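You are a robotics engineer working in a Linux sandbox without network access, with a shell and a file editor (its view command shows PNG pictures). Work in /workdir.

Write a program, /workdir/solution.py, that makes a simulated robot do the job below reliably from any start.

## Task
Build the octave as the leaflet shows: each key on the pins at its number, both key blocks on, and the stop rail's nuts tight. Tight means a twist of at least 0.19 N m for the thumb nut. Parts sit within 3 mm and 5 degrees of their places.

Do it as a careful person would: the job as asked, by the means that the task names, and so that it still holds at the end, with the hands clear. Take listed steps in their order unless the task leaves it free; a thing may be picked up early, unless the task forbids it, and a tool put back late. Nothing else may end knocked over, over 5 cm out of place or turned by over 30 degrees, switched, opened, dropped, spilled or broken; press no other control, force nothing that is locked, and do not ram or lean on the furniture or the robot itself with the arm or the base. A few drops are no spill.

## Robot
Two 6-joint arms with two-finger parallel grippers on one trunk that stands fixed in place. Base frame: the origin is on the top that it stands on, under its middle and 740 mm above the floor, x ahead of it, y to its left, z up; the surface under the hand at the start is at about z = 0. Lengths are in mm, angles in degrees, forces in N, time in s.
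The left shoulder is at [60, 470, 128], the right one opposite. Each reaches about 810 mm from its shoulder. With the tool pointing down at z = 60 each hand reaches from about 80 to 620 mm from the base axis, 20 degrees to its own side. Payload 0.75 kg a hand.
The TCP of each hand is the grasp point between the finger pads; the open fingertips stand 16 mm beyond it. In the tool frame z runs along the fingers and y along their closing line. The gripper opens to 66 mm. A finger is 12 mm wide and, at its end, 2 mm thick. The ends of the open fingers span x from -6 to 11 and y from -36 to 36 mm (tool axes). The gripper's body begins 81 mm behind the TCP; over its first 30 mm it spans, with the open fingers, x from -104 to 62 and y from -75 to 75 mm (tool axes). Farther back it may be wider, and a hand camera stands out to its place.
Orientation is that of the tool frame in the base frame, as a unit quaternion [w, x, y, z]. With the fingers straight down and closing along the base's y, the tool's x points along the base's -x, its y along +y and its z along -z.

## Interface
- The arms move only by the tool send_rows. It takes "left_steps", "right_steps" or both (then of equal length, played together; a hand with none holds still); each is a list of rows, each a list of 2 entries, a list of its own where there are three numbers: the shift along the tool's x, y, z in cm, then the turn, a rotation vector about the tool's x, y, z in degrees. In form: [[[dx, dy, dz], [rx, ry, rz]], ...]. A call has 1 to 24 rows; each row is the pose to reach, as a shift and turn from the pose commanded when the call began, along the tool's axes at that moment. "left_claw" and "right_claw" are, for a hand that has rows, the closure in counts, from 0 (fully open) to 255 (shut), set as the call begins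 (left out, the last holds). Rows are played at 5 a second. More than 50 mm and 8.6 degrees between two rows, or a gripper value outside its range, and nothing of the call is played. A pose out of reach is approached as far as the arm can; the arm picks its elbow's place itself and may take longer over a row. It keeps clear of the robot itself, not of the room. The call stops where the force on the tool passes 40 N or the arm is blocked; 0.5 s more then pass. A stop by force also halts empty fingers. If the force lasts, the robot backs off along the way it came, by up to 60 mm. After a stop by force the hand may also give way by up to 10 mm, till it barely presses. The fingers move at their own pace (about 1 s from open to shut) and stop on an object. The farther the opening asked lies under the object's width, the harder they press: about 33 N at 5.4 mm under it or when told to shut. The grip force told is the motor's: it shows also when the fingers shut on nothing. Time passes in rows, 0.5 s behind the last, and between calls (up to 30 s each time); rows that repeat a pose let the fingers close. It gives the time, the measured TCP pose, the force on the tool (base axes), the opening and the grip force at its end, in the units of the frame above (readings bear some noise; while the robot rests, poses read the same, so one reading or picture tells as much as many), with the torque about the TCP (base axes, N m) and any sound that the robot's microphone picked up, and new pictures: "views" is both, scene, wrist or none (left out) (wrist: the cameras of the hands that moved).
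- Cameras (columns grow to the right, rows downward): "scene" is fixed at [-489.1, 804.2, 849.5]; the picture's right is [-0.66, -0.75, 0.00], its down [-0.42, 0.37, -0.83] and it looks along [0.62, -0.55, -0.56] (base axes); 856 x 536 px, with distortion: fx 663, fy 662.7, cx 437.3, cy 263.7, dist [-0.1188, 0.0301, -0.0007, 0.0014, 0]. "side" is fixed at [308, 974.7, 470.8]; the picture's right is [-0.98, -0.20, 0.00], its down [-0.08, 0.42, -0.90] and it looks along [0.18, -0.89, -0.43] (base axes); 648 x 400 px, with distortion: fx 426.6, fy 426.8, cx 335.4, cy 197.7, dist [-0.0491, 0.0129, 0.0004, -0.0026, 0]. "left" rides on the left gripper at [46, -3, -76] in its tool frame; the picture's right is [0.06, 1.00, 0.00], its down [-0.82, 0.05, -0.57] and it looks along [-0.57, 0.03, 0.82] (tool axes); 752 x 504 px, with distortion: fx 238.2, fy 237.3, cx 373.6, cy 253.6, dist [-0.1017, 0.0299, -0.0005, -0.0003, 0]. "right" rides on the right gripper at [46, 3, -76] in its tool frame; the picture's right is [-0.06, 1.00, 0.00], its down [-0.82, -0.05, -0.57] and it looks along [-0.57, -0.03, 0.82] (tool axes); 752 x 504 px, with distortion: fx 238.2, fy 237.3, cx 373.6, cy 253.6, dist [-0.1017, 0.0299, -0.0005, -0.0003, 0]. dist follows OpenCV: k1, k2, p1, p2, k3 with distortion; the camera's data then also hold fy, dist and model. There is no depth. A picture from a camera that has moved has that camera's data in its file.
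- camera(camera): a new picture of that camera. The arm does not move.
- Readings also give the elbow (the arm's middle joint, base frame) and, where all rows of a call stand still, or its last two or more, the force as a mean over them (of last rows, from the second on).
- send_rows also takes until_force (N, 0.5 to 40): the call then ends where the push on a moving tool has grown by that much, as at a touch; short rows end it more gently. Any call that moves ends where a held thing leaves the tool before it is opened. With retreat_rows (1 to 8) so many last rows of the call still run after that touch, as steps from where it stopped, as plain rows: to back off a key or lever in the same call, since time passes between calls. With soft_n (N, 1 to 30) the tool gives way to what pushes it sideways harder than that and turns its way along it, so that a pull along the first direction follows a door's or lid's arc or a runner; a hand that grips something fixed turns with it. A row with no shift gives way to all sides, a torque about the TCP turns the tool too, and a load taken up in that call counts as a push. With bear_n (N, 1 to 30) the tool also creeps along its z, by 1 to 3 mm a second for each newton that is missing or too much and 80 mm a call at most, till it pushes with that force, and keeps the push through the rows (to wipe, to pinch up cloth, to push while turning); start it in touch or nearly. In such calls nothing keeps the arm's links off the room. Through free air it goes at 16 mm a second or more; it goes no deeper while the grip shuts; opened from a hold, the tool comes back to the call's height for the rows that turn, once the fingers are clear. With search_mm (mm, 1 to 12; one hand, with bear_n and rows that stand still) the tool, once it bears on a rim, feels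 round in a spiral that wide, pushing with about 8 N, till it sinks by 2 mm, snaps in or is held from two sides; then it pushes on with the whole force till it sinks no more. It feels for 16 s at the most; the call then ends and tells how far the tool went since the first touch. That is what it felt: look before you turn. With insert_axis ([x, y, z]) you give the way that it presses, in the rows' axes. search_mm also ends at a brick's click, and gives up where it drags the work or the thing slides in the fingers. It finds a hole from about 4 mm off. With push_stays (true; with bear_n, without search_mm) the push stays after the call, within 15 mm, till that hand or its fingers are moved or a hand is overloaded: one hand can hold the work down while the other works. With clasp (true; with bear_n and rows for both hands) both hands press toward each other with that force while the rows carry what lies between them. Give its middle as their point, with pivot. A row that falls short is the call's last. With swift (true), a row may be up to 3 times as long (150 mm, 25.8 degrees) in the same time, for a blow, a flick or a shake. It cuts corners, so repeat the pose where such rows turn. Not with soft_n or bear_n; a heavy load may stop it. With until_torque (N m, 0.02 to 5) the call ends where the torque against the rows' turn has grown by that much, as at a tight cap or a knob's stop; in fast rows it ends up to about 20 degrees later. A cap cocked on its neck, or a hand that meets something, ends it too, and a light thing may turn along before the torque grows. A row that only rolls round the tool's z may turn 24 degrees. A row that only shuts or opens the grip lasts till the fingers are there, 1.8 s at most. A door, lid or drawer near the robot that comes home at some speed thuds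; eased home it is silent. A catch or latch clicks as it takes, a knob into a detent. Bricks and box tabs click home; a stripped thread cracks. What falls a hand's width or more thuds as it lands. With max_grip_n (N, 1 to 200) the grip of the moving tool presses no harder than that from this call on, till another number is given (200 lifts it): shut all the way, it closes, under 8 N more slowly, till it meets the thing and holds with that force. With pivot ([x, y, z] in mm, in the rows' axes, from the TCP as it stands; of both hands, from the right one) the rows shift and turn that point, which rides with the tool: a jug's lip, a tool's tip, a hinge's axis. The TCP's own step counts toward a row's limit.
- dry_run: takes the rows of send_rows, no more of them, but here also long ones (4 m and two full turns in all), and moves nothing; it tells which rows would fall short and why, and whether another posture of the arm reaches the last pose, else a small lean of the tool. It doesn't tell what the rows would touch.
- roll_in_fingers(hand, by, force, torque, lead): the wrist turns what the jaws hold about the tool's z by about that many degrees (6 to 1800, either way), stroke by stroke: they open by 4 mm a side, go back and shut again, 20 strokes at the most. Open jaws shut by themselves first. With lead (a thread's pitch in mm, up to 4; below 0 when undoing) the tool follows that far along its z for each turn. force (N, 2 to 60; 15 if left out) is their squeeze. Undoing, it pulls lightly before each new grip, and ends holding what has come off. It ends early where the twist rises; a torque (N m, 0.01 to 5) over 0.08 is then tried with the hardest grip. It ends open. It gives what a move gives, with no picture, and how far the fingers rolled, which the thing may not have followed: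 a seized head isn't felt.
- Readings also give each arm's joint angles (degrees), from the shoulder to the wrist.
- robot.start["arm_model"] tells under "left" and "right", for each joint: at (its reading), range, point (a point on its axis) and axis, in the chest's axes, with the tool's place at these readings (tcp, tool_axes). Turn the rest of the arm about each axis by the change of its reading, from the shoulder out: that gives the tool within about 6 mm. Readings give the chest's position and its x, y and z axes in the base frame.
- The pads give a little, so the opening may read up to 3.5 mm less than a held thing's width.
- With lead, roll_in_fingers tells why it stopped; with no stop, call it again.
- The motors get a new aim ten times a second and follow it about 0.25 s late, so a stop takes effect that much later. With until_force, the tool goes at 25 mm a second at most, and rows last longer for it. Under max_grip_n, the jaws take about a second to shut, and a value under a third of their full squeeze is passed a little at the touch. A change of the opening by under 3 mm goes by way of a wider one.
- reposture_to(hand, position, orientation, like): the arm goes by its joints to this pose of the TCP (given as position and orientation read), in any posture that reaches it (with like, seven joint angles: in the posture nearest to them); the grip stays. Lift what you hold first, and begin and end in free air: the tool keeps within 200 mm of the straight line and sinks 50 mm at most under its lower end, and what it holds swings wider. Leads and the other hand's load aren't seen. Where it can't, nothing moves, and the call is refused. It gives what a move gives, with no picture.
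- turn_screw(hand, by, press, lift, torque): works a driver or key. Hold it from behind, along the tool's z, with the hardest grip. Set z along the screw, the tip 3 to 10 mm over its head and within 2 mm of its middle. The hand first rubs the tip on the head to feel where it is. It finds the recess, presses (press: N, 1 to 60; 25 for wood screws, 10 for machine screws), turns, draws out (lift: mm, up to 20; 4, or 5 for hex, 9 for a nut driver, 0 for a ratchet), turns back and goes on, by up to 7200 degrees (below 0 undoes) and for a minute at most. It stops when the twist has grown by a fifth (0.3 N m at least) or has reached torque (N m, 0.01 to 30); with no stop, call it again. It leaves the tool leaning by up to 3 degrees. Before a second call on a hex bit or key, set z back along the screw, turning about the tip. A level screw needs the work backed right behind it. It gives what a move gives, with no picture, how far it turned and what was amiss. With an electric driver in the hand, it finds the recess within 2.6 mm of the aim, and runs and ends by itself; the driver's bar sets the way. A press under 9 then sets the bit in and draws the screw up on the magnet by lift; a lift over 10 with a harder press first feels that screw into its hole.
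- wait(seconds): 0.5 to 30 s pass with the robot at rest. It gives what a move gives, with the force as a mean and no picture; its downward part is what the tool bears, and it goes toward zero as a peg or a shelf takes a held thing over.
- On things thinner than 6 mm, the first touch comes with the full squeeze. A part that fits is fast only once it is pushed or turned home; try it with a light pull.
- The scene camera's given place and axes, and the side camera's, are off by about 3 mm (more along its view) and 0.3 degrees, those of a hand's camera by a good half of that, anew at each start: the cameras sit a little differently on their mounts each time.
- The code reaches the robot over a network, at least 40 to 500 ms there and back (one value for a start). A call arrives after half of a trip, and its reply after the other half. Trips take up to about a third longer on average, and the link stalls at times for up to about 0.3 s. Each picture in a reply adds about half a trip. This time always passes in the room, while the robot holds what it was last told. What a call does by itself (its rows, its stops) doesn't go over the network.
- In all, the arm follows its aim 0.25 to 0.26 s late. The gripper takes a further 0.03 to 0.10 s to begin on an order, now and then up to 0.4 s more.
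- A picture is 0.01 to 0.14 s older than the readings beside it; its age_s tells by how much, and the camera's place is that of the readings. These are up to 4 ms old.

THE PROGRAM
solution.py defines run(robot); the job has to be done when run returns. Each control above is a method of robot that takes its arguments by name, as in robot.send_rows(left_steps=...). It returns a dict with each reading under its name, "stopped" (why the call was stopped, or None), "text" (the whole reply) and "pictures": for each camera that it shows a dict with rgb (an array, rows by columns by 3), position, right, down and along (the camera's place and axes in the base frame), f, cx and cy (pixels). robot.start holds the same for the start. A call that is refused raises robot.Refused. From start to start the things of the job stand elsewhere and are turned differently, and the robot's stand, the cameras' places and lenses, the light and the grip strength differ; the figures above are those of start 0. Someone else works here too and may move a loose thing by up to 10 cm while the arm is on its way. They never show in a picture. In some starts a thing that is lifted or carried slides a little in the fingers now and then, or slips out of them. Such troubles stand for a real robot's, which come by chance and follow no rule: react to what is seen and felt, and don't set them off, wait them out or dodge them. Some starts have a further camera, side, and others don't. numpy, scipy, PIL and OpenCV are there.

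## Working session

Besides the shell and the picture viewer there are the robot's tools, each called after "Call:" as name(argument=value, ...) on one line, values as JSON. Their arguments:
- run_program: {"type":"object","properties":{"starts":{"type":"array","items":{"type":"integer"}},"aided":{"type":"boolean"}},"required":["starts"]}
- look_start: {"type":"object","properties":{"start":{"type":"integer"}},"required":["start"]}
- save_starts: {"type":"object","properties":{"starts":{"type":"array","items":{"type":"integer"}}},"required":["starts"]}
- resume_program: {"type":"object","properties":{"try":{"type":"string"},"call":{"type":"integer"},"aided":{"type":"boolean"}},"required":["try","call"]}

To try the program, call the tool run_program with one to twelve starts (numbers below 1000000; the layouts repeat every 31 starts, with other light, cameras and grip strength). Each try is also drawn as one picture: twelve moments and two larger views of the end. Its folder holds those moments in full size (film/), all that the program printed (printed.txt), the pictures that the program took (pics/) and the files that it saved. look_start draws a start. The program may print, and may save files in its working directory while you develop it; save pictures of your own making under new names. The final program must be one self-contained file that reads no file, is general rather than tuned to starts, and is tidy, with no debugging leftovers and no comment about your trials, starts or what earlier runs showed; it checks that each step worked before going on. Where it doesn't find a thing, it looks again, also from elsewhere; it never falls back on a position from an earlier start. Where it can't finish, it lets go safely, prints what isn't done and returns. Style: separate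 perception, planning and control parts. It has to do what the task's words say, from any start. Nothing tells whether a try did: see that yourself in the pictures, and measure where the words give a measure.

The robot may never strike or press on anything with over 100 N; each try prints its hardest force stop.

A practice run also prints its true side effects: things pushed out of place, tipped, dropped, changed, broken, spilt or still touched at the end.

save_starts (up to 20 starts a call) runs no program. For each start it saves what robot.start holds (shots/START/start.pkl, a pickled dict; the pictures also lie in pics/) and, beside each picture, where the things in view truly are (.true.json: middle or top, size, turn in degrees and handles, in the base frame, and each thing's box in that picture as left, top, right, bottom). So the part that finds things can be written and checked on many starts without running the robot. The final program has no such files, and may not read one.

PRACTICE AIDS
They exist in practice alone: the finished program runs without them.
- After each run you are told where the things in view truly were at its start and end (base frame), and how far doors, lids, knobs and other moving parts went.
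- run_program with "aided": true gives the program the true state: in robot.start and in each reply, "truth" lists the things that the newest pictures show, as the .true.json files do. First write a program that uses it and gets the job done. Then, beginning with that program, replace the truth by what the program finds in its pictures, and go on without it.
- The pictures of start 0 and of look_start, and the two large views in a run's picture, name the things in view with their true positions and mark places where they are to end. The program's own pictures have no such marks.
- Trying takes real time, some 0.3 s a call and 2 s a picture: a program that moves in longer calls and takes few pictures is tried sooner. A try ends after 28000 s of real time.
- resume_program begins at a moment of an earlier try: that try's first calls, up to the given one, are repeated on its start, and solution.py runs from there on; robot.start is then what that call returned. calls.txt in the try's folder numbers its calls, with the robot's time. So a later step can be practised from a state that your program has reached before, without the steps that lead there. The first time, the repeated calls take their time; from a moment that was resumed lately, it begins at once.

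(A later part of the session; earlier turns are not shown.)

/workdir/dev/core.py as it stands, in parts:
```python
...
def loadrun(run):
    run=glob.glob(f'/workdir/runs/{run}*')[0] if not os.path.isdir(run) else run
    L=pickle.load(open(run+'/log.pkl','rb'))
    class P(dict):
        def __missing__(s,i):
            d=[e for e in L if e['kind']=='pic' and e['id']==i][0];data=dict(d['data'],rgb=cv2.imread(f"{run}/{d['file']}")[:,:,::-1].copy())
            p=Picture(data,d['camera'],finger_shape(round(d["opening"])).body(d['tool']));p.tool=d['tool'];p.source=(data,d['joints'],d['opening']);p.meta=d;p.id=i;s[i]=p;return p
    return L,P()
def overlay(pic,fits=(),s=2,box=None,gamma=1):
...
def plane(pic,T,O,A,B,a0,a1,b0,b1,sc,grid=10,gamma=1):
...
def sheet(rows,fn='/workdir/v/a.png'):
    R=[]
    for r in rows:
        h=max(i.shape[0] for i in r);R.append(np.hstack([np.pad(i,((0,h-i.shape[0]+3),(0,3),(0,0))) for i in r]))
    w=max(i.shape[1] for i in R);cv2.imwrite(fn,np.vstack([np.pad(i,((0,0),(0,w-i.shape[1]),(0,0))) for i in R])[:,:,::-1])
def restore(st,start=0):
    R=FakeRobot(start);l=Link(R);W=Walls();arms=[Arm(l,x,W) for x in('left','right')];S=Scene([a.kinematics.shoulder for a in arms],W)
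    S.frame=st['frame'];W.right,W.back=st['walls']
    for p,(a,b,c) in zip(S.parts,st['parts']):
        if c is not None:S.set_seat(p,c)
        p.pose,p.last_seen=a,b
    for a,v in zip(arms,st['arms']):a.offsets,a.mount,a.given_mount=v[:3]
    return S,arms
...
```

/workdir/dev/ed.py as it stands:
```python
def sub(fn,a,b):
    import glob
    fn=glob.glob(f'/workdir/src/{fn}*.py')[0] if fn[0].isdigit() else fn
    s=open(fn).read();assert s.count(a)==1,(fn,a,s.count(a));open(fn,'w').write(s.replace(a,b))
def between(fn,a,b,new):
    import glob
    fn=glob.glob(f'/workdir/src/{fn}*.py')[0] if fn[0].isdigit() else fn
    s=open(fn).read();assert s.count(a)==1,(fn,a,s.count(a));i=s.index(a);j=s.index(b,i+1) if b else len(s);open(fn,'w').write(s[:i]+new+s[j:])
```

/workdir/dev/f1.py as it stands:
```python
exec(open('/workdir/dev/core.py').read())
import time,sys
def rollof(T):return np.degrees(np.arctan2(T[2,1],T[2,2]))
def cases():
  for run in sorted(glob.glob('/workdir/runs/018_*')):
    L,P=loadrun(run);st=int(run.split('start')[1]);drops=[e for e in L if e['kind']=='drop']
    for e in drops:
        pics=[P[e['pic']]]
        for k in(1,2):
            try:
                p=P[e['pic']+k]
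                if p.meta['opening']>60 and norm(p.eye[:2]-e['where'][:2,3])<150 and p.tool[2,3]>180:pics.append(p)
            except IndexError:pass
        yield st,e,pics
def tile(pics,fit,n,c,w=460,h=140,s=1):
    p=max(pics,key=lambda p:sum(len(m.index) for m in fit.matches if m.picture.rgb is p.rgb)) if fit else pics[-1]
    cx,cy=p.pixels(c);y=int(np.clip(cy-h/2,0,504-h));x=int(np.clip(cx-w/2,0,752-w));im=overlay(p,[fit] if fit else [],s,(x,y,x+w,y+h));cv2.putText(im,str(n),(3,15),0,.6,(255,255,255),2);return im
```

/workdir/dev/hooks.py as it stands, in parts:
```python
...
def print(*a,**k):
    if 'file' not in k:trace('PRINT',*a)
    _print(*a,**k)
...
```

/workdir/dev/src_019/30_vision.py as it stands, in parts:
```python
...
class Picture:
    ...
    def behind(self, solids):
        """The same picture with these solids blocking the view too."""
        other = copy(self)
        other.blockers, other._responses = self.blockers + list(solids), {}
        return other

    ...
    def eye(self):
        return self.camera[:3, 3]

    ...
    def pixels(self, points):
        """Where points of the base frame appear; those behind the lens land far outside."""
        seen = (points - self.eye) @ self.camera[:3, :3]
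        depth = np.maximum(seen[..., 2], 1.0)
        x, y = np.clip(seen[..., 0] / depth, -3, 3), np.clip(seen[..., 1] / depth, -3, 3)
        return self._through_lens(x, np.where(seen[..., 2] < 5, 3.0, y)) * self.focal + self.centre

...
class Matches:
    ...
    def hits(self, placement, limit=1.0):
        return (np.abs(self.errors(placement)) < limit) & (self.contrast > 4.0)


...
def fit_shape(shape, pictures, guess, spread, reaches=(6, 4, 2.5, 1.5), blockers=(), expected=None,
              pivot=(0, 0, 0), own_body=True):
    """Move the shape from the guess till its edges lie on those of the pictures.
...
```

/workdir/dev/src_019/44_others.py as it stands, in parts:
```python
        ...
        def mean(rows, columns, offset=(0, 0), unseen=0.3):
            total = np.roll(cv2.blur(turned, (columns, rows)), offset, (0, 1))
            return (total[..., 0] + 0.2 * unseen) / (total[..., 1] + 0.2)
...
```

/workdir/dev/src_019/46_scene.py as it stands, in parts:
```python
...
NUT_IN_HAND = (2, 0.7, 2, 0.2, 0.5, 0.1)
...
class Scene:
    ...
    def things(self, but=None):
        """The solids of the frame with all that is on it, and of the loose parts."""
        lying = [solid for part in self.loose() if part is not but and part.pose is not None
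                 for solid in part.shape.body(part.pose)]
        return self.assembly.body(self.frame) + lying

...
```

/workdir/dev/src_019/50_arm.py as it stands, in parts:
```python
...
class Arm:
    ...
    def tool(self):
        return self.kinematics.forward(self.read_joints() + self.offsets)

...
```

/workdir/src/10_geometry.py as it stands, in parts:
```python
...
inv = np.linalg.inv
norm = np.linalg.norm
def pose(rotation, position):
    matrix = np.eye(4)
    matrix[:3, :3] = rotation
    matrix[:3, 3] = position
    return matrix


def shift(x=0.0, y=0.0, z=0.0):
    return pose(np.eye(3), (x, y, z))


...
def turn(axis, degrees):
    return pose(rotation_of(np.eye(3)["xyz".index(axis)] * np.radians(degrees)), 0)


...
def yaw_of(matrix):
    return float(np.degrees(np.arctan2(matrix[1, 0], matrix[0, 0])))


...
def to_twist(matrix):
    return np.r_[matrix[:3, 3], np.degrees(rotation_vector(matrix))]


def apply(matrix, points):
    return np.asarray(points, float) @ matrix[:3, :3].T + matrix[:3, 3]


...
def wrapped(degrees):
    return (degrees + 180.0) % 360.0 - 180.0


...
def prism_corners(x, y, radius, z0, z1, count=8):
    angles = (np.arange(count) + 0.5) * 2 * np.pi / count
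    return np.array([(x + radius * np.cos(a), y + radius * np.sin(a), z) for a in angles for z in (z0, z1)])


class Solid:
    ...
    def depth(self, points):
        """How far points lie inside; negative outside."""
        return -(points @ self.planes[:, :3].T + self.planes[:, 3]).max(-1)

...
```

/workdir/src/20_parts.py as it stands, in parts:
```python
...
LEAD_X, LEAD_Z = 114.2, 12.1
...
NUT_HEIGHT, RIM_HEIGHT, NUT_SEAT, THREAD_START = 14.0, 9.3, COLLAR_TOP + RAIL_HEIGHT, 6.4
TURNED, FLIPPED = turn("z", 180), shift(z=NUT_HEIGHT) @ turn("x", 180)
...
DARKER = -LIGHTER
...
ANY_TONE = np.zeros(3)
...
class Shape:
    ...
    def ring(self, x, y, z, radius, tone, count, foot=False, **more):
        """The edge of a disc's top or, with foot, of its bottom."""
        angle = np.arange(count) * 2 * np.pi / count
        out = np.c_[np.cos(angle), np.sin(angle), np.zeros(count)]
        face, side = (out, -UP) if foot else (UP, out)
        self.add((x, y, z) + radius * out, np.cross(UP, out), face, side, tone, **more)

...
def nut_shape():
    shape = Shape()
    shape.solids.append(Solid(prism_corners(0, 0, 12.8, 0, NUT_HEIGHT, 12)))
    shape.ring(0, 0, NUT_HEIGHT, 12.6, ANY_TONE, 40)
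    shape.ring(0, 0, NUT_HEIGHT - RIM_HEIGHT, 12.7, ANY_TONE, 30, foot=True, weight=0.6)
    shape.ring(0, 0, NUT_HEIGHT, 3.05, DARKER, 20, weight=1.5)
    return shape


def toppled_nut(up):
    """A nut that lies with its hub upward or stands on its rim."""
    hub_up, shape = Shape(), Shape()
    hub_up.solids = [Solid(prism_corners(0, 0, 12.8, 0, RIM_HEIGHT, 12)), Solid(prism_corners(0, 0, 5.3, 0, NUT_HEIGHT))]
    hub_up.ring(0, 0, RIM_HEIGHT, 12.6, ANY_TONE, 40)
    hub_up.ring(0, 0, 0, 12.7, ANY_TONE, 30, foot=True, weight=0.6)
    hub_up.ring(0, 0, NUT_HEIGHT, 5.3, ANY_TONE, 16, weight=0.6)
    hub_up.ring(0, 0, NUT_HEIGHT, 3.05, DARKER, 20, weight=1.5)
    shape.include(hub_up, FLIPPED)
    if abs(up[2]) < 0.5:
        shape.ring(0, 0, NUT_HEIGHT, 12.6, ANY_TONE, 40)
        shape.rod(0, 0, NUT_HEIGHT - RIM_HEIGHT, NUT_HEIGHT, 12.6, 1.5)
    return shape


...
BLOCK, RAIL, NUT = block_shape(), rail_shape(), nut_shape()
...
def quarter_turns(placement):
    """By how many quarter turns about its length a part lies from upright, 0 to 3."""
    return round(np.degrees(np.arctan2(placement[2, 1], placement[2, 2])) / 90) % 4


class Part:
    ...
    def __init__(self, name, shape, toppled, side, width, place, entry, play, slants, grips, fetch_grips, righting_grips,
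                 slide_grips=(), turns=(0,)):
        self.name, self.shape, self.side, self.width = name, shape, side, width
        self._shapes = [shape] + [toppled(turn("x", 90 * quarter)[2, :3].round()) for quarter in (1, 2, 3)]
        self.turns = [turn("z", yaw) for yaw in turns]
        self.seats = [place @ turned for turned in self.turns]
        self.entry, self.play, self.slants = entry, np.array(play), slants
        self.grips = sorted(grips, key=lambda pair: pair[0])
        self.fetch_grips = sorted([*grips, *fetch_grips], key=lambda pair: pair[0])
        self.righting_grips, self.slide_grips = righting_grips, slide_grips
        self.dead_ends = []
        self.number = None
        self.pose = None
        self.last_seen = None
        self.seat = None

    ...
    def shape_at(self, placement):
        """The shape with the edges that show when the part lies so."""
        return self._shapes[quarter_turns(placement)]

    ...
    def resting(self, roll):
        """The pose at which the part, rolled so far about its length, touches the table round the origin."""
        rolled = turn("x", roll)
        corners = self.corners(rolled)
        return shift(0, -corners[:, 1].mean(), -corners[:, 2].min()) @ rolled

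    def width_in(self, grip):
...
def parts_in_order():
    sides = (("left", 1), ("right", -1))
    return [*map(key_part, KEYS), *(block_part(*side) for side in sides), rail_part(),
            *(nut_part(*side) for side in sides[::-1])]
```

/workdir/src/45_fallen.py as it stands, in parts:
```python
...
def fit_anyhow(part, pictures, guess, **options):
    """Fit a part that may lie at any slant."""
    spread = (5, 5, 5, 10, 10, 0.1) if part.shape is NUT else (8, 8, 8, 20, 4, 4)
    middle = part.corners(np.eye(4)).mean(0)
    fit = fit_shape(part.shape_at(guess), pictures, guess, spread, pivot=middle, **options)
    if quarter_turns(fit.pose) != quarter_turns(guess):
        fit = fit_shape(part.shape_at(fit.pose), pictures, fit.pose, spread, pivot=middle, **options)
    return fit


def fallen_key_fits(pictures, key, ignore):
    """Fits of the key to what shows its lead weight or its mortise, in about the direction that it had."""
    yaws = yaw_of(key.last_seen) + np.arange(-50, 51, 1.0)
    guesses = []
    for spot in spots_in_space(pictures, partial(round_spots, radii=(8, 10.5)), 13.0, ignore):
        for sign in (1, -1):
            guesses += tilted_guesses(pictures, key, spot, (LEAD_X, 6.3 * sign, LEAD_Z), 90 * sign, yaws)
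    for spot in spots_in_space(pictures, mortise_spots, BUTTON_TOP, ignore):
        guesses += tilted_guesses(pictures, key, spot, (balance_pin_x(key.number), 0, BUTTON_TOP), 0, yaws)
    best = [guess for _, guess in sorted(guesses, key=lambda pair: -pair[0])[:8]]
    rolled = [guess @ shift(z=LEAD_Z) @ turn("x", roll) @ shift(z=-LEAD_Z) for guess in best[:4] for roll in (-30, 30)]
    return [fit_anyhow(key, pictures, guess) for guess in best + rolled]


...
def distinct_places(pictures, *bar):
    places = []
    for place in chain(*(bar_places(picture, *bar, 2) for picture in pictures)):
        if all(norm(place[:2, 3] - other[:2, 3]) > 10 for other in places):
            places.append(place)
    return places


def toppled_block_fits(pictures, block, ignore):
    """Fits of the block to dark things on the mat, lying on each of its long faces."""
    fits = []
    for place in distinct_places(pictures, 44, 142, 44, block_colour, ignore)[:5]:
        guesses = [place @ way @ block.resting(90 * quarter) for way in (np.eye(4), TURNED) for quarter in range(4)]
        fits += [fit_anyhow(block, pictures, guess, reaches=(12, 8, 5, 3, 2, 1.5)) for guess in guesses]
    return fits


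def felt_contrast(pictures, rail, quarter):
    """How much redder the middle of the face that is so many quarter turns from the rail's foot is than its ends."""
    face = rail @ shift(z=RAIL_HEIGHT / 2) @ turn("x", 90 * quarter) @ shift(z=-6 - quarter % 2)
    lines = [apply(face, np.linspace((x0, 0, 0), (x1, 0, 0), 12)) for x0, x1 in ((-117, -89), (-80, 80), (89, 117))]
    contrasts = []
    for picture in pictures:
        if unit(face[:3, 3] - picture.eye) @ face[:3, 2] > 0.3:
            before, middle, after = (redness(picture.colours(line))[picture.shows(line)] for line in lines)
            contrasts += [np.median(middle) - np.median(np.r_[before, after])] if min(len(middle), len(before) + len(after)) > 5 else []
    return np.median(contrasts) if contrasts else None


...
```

View /workdir/v/a.png

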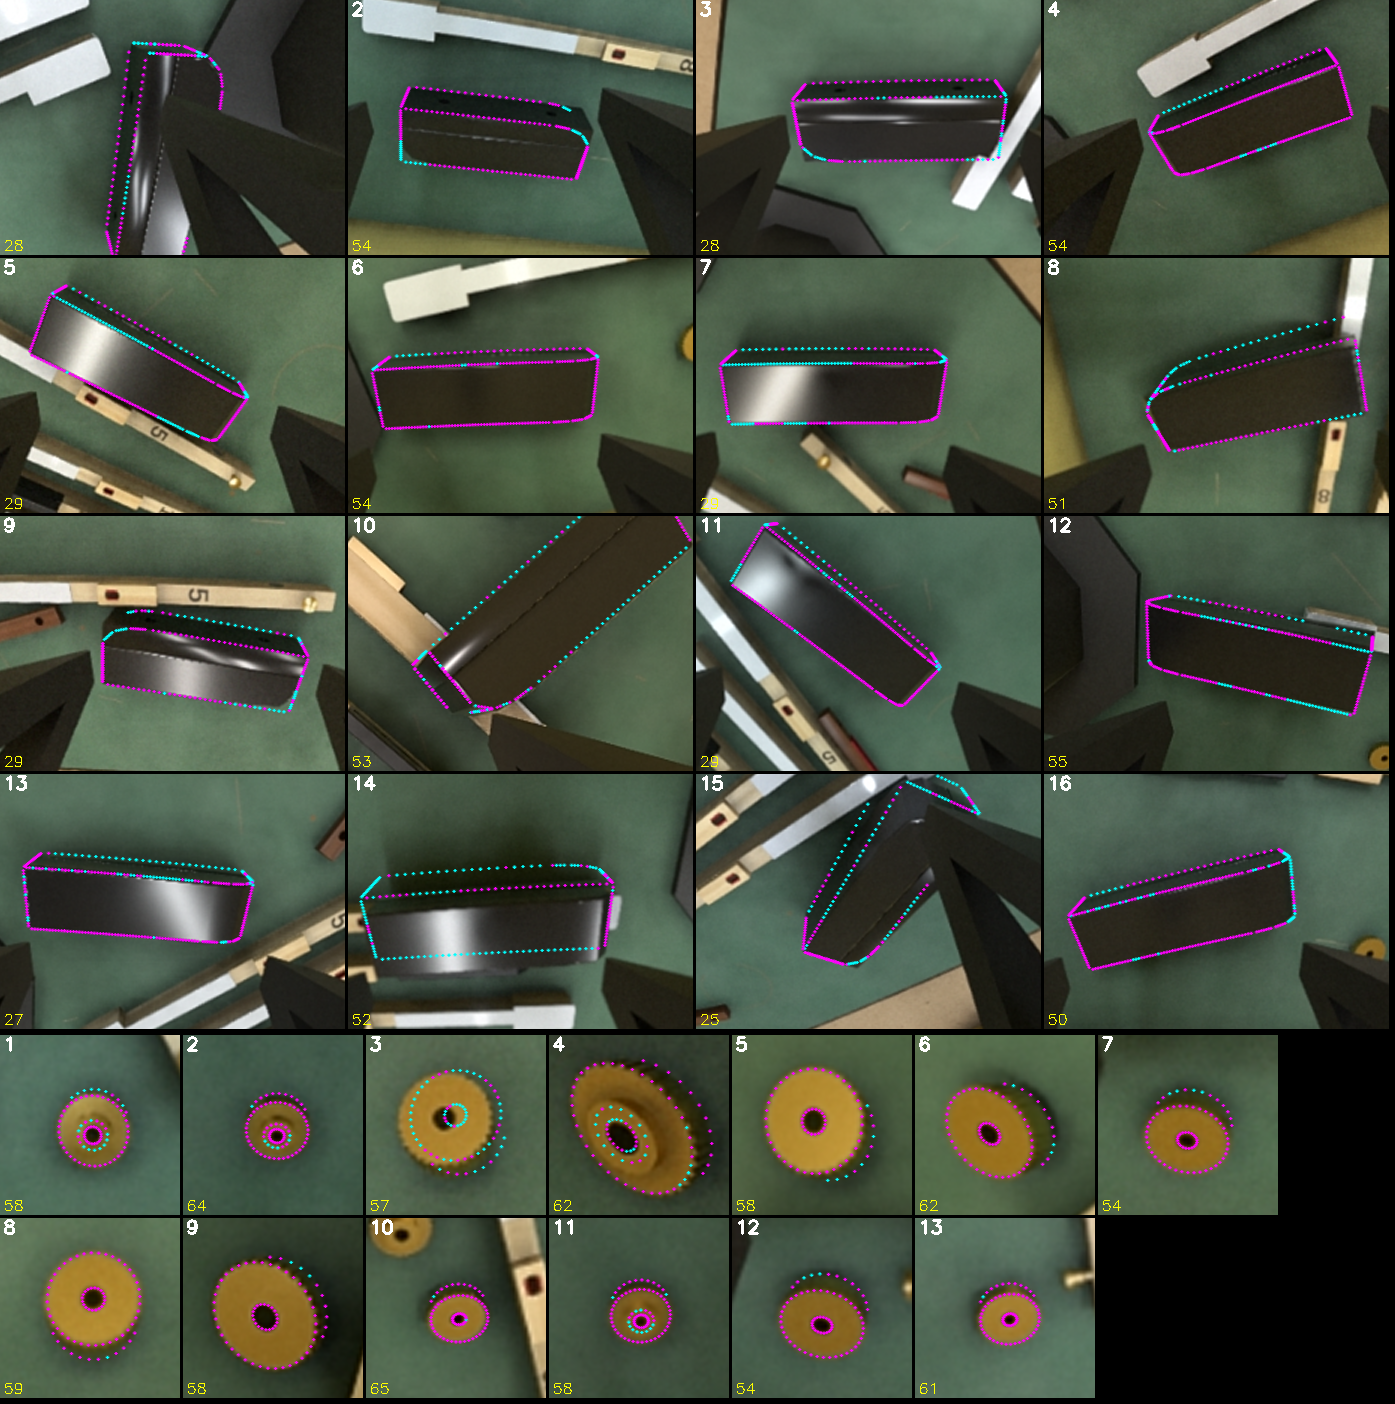

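```bash
cd /workdir; python3 - <<'E'
exec(open('dev/ed.py').read())
sub('45','''    middle = part.corners(np.eye(4)).mean(0)
    fit = fit_shape(part.shape_at(guess), pictures, guess, spread, pivot=middle, **options)''','''    fit = fit_shape(part.shape_at(guess), pictures, guess, spread, pivot=part.middle, **options)''')
sub('45','pivot=middle','pivot=part.middle')
sub('20','''        self.turns = [turn("z", yaw) for yaw in turns]
''','''        self.middle = (self.corners(np.eye(4)).min(0) + self.corners(np.eye(4)).max(0)) / 2
        self.turns = [turn("z", yaw) for yaw in turns]
''')
sub('20','''        rolled = turn("x", roll)
        corners = self.corners(rolled)
        return shift(0, -corners[:, 1].mean(), -corners[:, 2].min()) @ rolled
''','''        rolled = turn("x", roll) @ shift(z=-self.middle[2])
        return shift(z=-self.corners(rolled)[:, 2].min()) @ rolled

    def rolled(self, placement, degrees):
        """The pose turned about the part's length."""
        return placement @ shift(*self.middle) @ turn("x", degrees) @ shift(*-self.middle)
''')
sub('45','''[guess @ shift(z=LEAD_Z) @ turn("x", roll) @ shift(z=-LEAD_Z) for guess''','''[key.rolled(guess, roll) for guess''')
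E
cat > dev/f4.py <<'E'
exec(open('/workdir/dev/f1.py').read())
L,P=loadrun('019_start116');parts=parts_in_order();nut=parts[15];row=[];row2=[]
for i in(185,230,239):
    p=P[i];f=fit_anyhow(nut,[p],shift(663,-426,0)@FLIPPED,reaches=(8,4,2.5,1.5));print(f.seen,f.share,to_twist(f.pose@inv(FLIPPED)))
    T=f.pose@inv(FLIPPED);row+=[plane(p,T,(0,0,z),(1,0,0),(0,1,0),-16,16,-16,16,7,5,.7) for z in(14,9.3)]
    c=p.pixels(T[:3,3]);row2.append(overlay(p,[f],4,(c[0]-45,c[1]-45,c[0]+45,c[1]+45)))
p=P[232];ld=p.meta['state']['load'];f=fit_shape(NUT,[p],p.tool@ld[2],NUT_IN_HAND,(4,2.5,1.5),pivot=apply(inv(ld[2]),(2.5,0,16)));print(f.seen,f.share,to_twist(inv(p.tool@ld[2])@f.pose),f.matches[0].contrast.round(0));c=p.pixels(f.pose[:3,3]);row2.append(overlay(p,[f],3,(c[0]-55,c[1]-55,c[0]+55,c[1]+65),.6))
sheet([row,row2])
E
python3 dev/f4.py
```

```text
83 0.6443914081068689 [ 660.89 -426.25    8.32   -2.42  -12.97    0.  ]
83 0.6778042959346324 [ 660.94 -426.01    7.6    -2.65  -13.14    0.  ]
83 0.7708830548834024 [ 661.69 -425.62    5.67    2.13   -1.28   -0.  ]
58 0.4938650306672719 [ 0.75 -0.06 -0.29  0.    0.05 -0.  ] [31. 33. 33. 36. 39. 43. 44. 54.  3. 17. 24. 12. 12. 41. 54. 34. 53. 12. 21.  7. 17.  6. 13. 12. 35. 36. 25. 23. 23. 26. 32. 21. 20. 18. 15. 18. 12. 16.  1.  0.  0.  7.  4.  3.  1.  0.  0.  0.  0.
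  0.  0.  0.  0.  0.  0.  0.  0.  0.]
```

View /workdir/v/a.png

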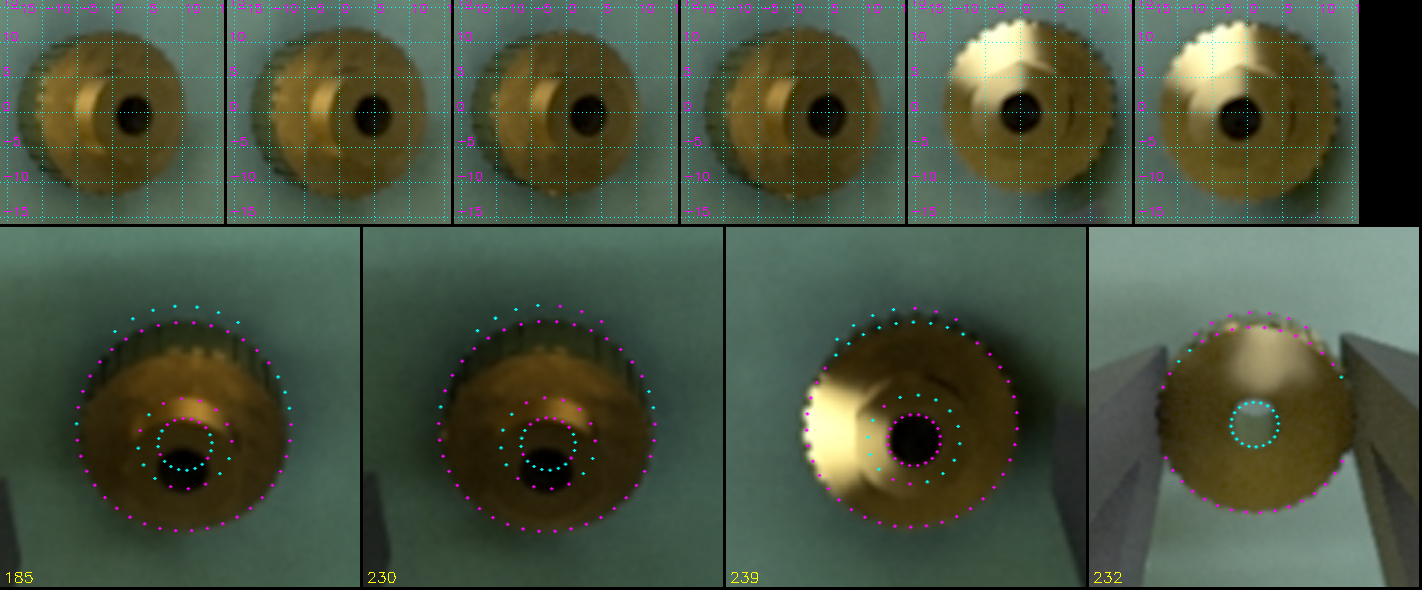

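```bash
cd /workdir; python3 - <<'E'
exec(open('dev/ed.py').read())
sub('20','''    shape.ring(0, 0, NUT_HEIGHT, 3.05, DARKER, 20, weight=1.5)
    return shape''','''    shape.ring(0, 0, NUT_HEIGHT, 3.05, ANY_TONE, 20, weight=1.5)
    return shape''')
sub('20','prism_corners(0, 0, 5.3, 0, NUT_HEIGHT)','prism_corners(0, 0, 7.2, 0, NUT_HEIGHT)')
sub('20','''    hub_up.ring(0, 0, NUT_HEIGHT, 5.3, ANY_TONE, 16, weight=0.6)
    hub_up.ring(0, 0, NUT_HEIGHT, 3.05, DARKER, 20, weight=1.5)''','''    hub_up.ring(0, 0, NUT_HEIGHT, 7.0, ANY_TONE, 16, weight=0.3)
    hub_up.ring(0, 0, NUT_HEIGHT, 3.05, ANY_TONE, 20, weight=1.5)''')
sub('45','(5, 5, 5, 10, 10, 0.1) if','(5, 5, 5, 2, 2, 0.1) if')
between('45','def toppled_block_fits','def felt_contrast','''def fallen_block_fits(pictures, block, ignore):
    """Fits of the block to a dark thing that lies on the mat or on keys, on each of its long faces."""
    def fits_at(places, reaches):
        middles = [place @ TURNED if abs(wrapped(yaw_of(place) - yaw_of(block.last_seen))) > 90 else place for place in places]
        return [fit_anyhow(block, pictures, middle @ turn("x", 90 * quarter) @ shift(*-block.middle), reaches=reaches)
                for middle in middles for quarter in range(4)]
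    places = [shift(z=top - 22) @ place for top in (44, 68)
              for place in distinct_places(pictures, top, 142, 44, block_colour, ignore)[:4]]
    best = max(fits_at(places, (12, 8, 5, 3, 2, 1.5)), key=long_share, default=None)
    if best is None:
        return []
    middle = best.pose @ shift(*block.middle) @ turn("x", -90 * quarter_turns(best.pose))
    return fits_at([middle @ shift(x) for x in (0, -5, 5)], (5, 3, 2, 1.5))


''')
E
cat > dev/f3.py <<'E'
exec(open('/workdir/dev/f1.py').read())
def corner(f,part):
    hs=[]
    for m in f.matches:
        g=fit_shape(part.shape_at(f.pose),[m.picture],f.pose,(1,1,1,.3,.3,.3),(2.5,1.5),pivot=part.middle);m=g.matches[0]
        sel=(m.points[:,0]<-58)&((m.points[:,2]>33)|(m.points[:,2]<12));hs+=list(m.hits(g.pose)[sel])
    return np.sum(hs)/(len(hs)+3)
ims=[];n=0;which=sys.argv[1]
for st,e,pics in cases():
    if e['part'] not in dict(b=(12,13),r=(14,),n=(15,16))[which]:continue
    n+=1
    S,arms=restore(pics[-1].meta['state']);part=S.parts[e['part']];t=time.time();part.last_seen=e['where']
    known=S.things()
    ign=lambda s:norm(np.array(s[:2])-e['where'][:2,3])>200 or any(o.depth(np.array(s))>-1.5 for o in known)
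    pics=[p.behind(known+S.robot) for p in pics]
    fits=dict(b=fallen_block_fits,r=toppled_rail_fits,n=fallen_nut_fits)[which](pics,part,ign)
    sc=(lambda f:f.share) if which=='n' else long_share
    fits=sorted([f for f in fits if f.seen>60],key=lambda f:-sc(f));fit=fits[0] if fits else None
    c=apply(fit.pose,part.middle) if fit else e['where'][:3,3]
    tr=min(pics[-1].meta['truth'],key=lambda t:norm(np.array(t['centre'])-c))
    byq={}
    for f in fits:
        if quarter_turns(f.pose) not in byq:byq[quarter_turns(f.pose)]=(round(float(sc(f)),2),round(float(corner(f,part)),2) if which=='b' else '')
    print(n,st,len(pics),fit and (fit.seen,c.round(0).tolist(),round(rollof(fit.pose))),byq,tr['centre'] if which!='n' else '',tr['tilt'],round(time.time()-t,1),[None if v is None else round(float(v),2) for v in (felt_contrast(pics,fit.pose,q) for q in range(4))] if which=='r' and fit else '',flush=True)
    ims.append(tile(pics,fit,n,c,*dict(b=(230,170,1.5),r=(340,200,1),n=(60,60,3))[which]))
k=dict(b=4,r=4,n=7)[which]
sheet([ims[i:i+k] for i in range(0,len(ims),k)],f'/workdir/v/f{which}.png')
E
(python3 dev/f3.py b > v/o0.txt 2>&1 & (python3 dev/f3.py n) > v/o1.txt 2>&1; wait); cat v/o0.txt v/o1.txt
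```

```text
1 33 2 (333, [214.0, 477.0, 20.0], -91) {3: (0.88, 0.71), 1: (0.65, 0.24), 2: (0.6, 0.52), 0: (0.55, 0.55)} [212.0, 481.0, 20.0] 90 9.4 
2 33 3 (462, [313.0, -465.0, 19.0], 91) {1: (0.87, 0.94), 3: (0.59, 0.05), 0: (0.57, 0.49), 2: (0.47, 0.38)} [325.0, -459.0, 20.0] 90 11.7 
3 34 3 (518, [265.0, 425.0, 21.0], -93) {3: (0.72, 0.59), 1: (0.68, 0.31), 0: (0.59, 0.51), 2: (0.54, 0.37)} [266.0, 422.0, 20.0] 90 11.0 
4 34 3 (583, [322.0, -494.0, 21.0], 0) {0: (0.85, 0.92), 2: (0.62, 0.23), 1: (0.58, 0.57), 3: (0.57, 0.54)} [314.0, -494.0, 24.0] 0 7.9 
5 35 3 (630, [380.0, 408.0, 24.0], 1) {0: (0.81, 0.9), 3: (0.68, 0.54), 1: (0.63, 0.33), 2: (0.63, 0.25)} [378.0, 411.0, 24.0] 0 8.7 
6 35 3 (664, [253.0, -498.0, 22.0], 0) {0: (0.79, 0.93), 1: (0.62, 0.54), 3: (0.59, 0.47), 2: (0.58, 0.55)} [253.0, -498.0, 24.0] 0 9.2 
7 36 3 (635, [270.0, 440.0, 23.0], 0) {0: (0.84, 0.85), 2: (0.68, 0.18), 3: (0.6, 0.43), 1: (0.58, 0.44)} [270.0, 440.0, 24.0] 0 7.6 
8 36 3 (555, [339.0, -501.0, 37.0], -1) {0: (0.8, 0.75), 3: (0.66, 0.58), 2: (0.63, 0.2), 1: (0.57, 0.25)} [340.0, -501.0, 39.0] 12 6.7 
9 38 3 (465, [304.0, 428.0, 20.0], -92) {3: (0.86, 0.88), 1: (0.67, 0.28), 0: (0.59, 0.57), 2: (0.49, 0.2)} [307.0, 427.0, 20.0] 90 7.3 
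10 38 3 (520, [321.0, -502.0, 32.0], 90) {1: (0.79, 0.67), 3: (0.64, 0.26), 2: (0.47, 0.52), 0: (0.36, 0.36)} [321.0, -503.0, 32.0] 87 6.8 
11 39 3 (645, [368.0, 418.0, 23.0], 0) {0: (0.86, 0.88), 2: (0.61, 0.49), 1: (0.61, 0.59), 3: (0.51, 0.43)} [367.0, 418.0, 24.0] 0 7.1 
12 39 3 (425, [257.0, -450.0, 34.0], 75) {1: (0.61, 0.63), 0: (0.53, 0.76), 3: (0.51, 0.4), 2: (0.47, 0.7)} [250.0, -451.0, 43.0] 16 7.2 
13 42 3 (687, [267.0, 436.0, 25.0], -1) {0: (0.83, 0.83), 2: (0.65, 0.33), 1: (0.59, 0.42), 3: (0.58, 0.42)} [278.0, 437.0, 24.0] 0 7.4 
14 42 3 (674, [300.0, -420.0, 48.0], 0) {0: (0.66, 0.78), 1: (0.57, 0.46), 2: (0.56, 0.33), 3: (0.54, 0.41)} [298.0, -421.0, 50.0] 0 6.6 
15 44 2 (363, [319.0, 407.0, 32.0], 93) {1: (0.75, 0.73), 3: (0.67, 0.27), 2: (0.37, 0.36), 0: (0.36, 0.15)} [323.0, 405.0, 34.0] 90 4.5 
16 44 3 (678, [310.0, -508.0, 24.0], 0) {0: (0.83, 0.87), 1: (0.65, 0.44), 2: (0.61, 0.78), 3: (0.61, 0.56)} [312.0, -510.0, 24.0] 0 6.8 
1 33 3 (192, [557.0, -337.0, 5.0], -179) {2: (0.91, ''), 0: (0.86, ''), 1: (0.8, '')}  0 4.8 
2 33 3 (176, [549.0, -505.0, 5.0], 180) {2: (0.99, ''), 0: (0.89, ''), 1: (0.7, '')}  0 4.4 
3 34 3 (208, [529.0, -524.0, 4.0], 0) {0: (0.77, ''), 2: (0.7, ''), 1: (0.64, '')}  0 5.7 
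4 34 3 (251, [449.0, -483.0, 6.0], -179) {2: (0.89, ''), 0: (0.83, ''), 1: (0.67, '')}  0 5.5 
5 35 2 (140, [500.0, -488.0, 10.0], 0) {0: (0.94, ''), 2: (0.75, ''), 1: (0.53, '')}  0 2.3 
6 35 3 (211, [501.0, -488.0, 8.0], 0) {0: (0.97, ''), 2: (0.97, ''), 1: (0.62, '')}  0 3.5 
7 36 3 (210, [568.0, -444.0, 8.0], 0) {0: (0.88, ''), 1: (0.68, ''), 2: (0.61, '')}  0 4.8 
8 36 3 (210, [529.0, -530.0, 7.0], -1) {0: (0.93, ''), 2: (0.77, ''), 1: (0.67, '')}  0 3.6 
9 39 3 (209, [479.0, -458.0, 8.0], 0) {0: (0.96, ''), 2: (0.73, ''), 1: (0.56, '')}  0 4.3 
10 39 3 (253, [431.0, -471.0, 7.0], -179) {2: (0.97, ''), 0: (0.96, ''), 1: (0.74, '')}  0 2.8 
11 42 3 (164, [554.0, -519.0, 6.0], 180) {2: (0.91, ''), 0: (0.76, ''), 1: (0.71, '')}  0 3.2 
12 44 3 (211, [536.0, -452.0, 9.0], 0) {0: (0.9, ''), 2: (0.69, ''), 1: (0.67, '')}  90 4.6 
13 44 3 (189, [536.0, -451.0, 9.0], 0) {0: (0.98, ''), 2: (0.76, ''), 1: (0.66, '')}  90 4.8 
```

```bash
cd /workdir && wc -l src/*.py && cat build.sh && ls dev runs 2>/dev/null | head -120
```

```text
   138 src/10_geometry.py
   492 src/20_parts.py
   252 src/30_vision.py
    64 src/40_calibrate.py
   123 src/42_keys.py
   159 src/44_others.py
   132 src/45_fallen.py
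   187 src/46_scene.py
   268 src/48_plan.py
   330 src/50_arm.py
   297 src/60_job.py
  2442 total
#!/bin/bash
# build.sh [extra files]: the sources plus development files
cd /workdir; cat src/*.py "$@" > solution.py; python3 -c "import ast;ast.parse(open('solution.py').read())"
dev:
a1.py
a10.py
a2.py
a3.py
a4.py
a5.py
a6.py
a7.py
a8.py
a9.py
b1.py
b2.py
b3.py
b4.py
b5.py
c1.py
c2.py
c3.py
core.py
cov.py
d1.py
d2.py
d3.py
d4.py
e1.py
e2.py
ed.py
expA.py
expB.py
f1.pkl
f1.py
f2.pkl
f2.py
f3.py
f4.py
fit0.py
fviews.pkl
hooks.py
k1.py
k2.py
k3.py
keys1.pkl
lib0.py
lw.py
m1.py
m2.py
m3.py
m4.py
m5.py
m6.py
m7.py
m8.py
m9.py
moved.py
n1.py
n2.py
n3.py
n4.py
names.py
p1.py
p2.py
p3.py
p4.py
p5.py
p6.py
rel.sh
resume.py
s1.py
show.py
skip.py
sl.py
src_019
st.py
t1.py
tr.sh
v1.py
v2.py
vis0.py
x1.py
x1p.py
x2.py
x3.py

runs:
003_start0
004_start0
005_start0
006_start12
006_start2
007_start2
008_start0
008_start16
008_start25
008_start7
009_start0
009_start12
009_start17
009_start2
009_start24
009_start3
009_start63
009_start67
009_start7
009_start78
009_start89
009_start9
010_start63
010_start67
010_start74
010_start78
011_start74
012_start63
013_start63
014_start31
014_start32
014_start35
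014_start36
014_start37
014_start39
```

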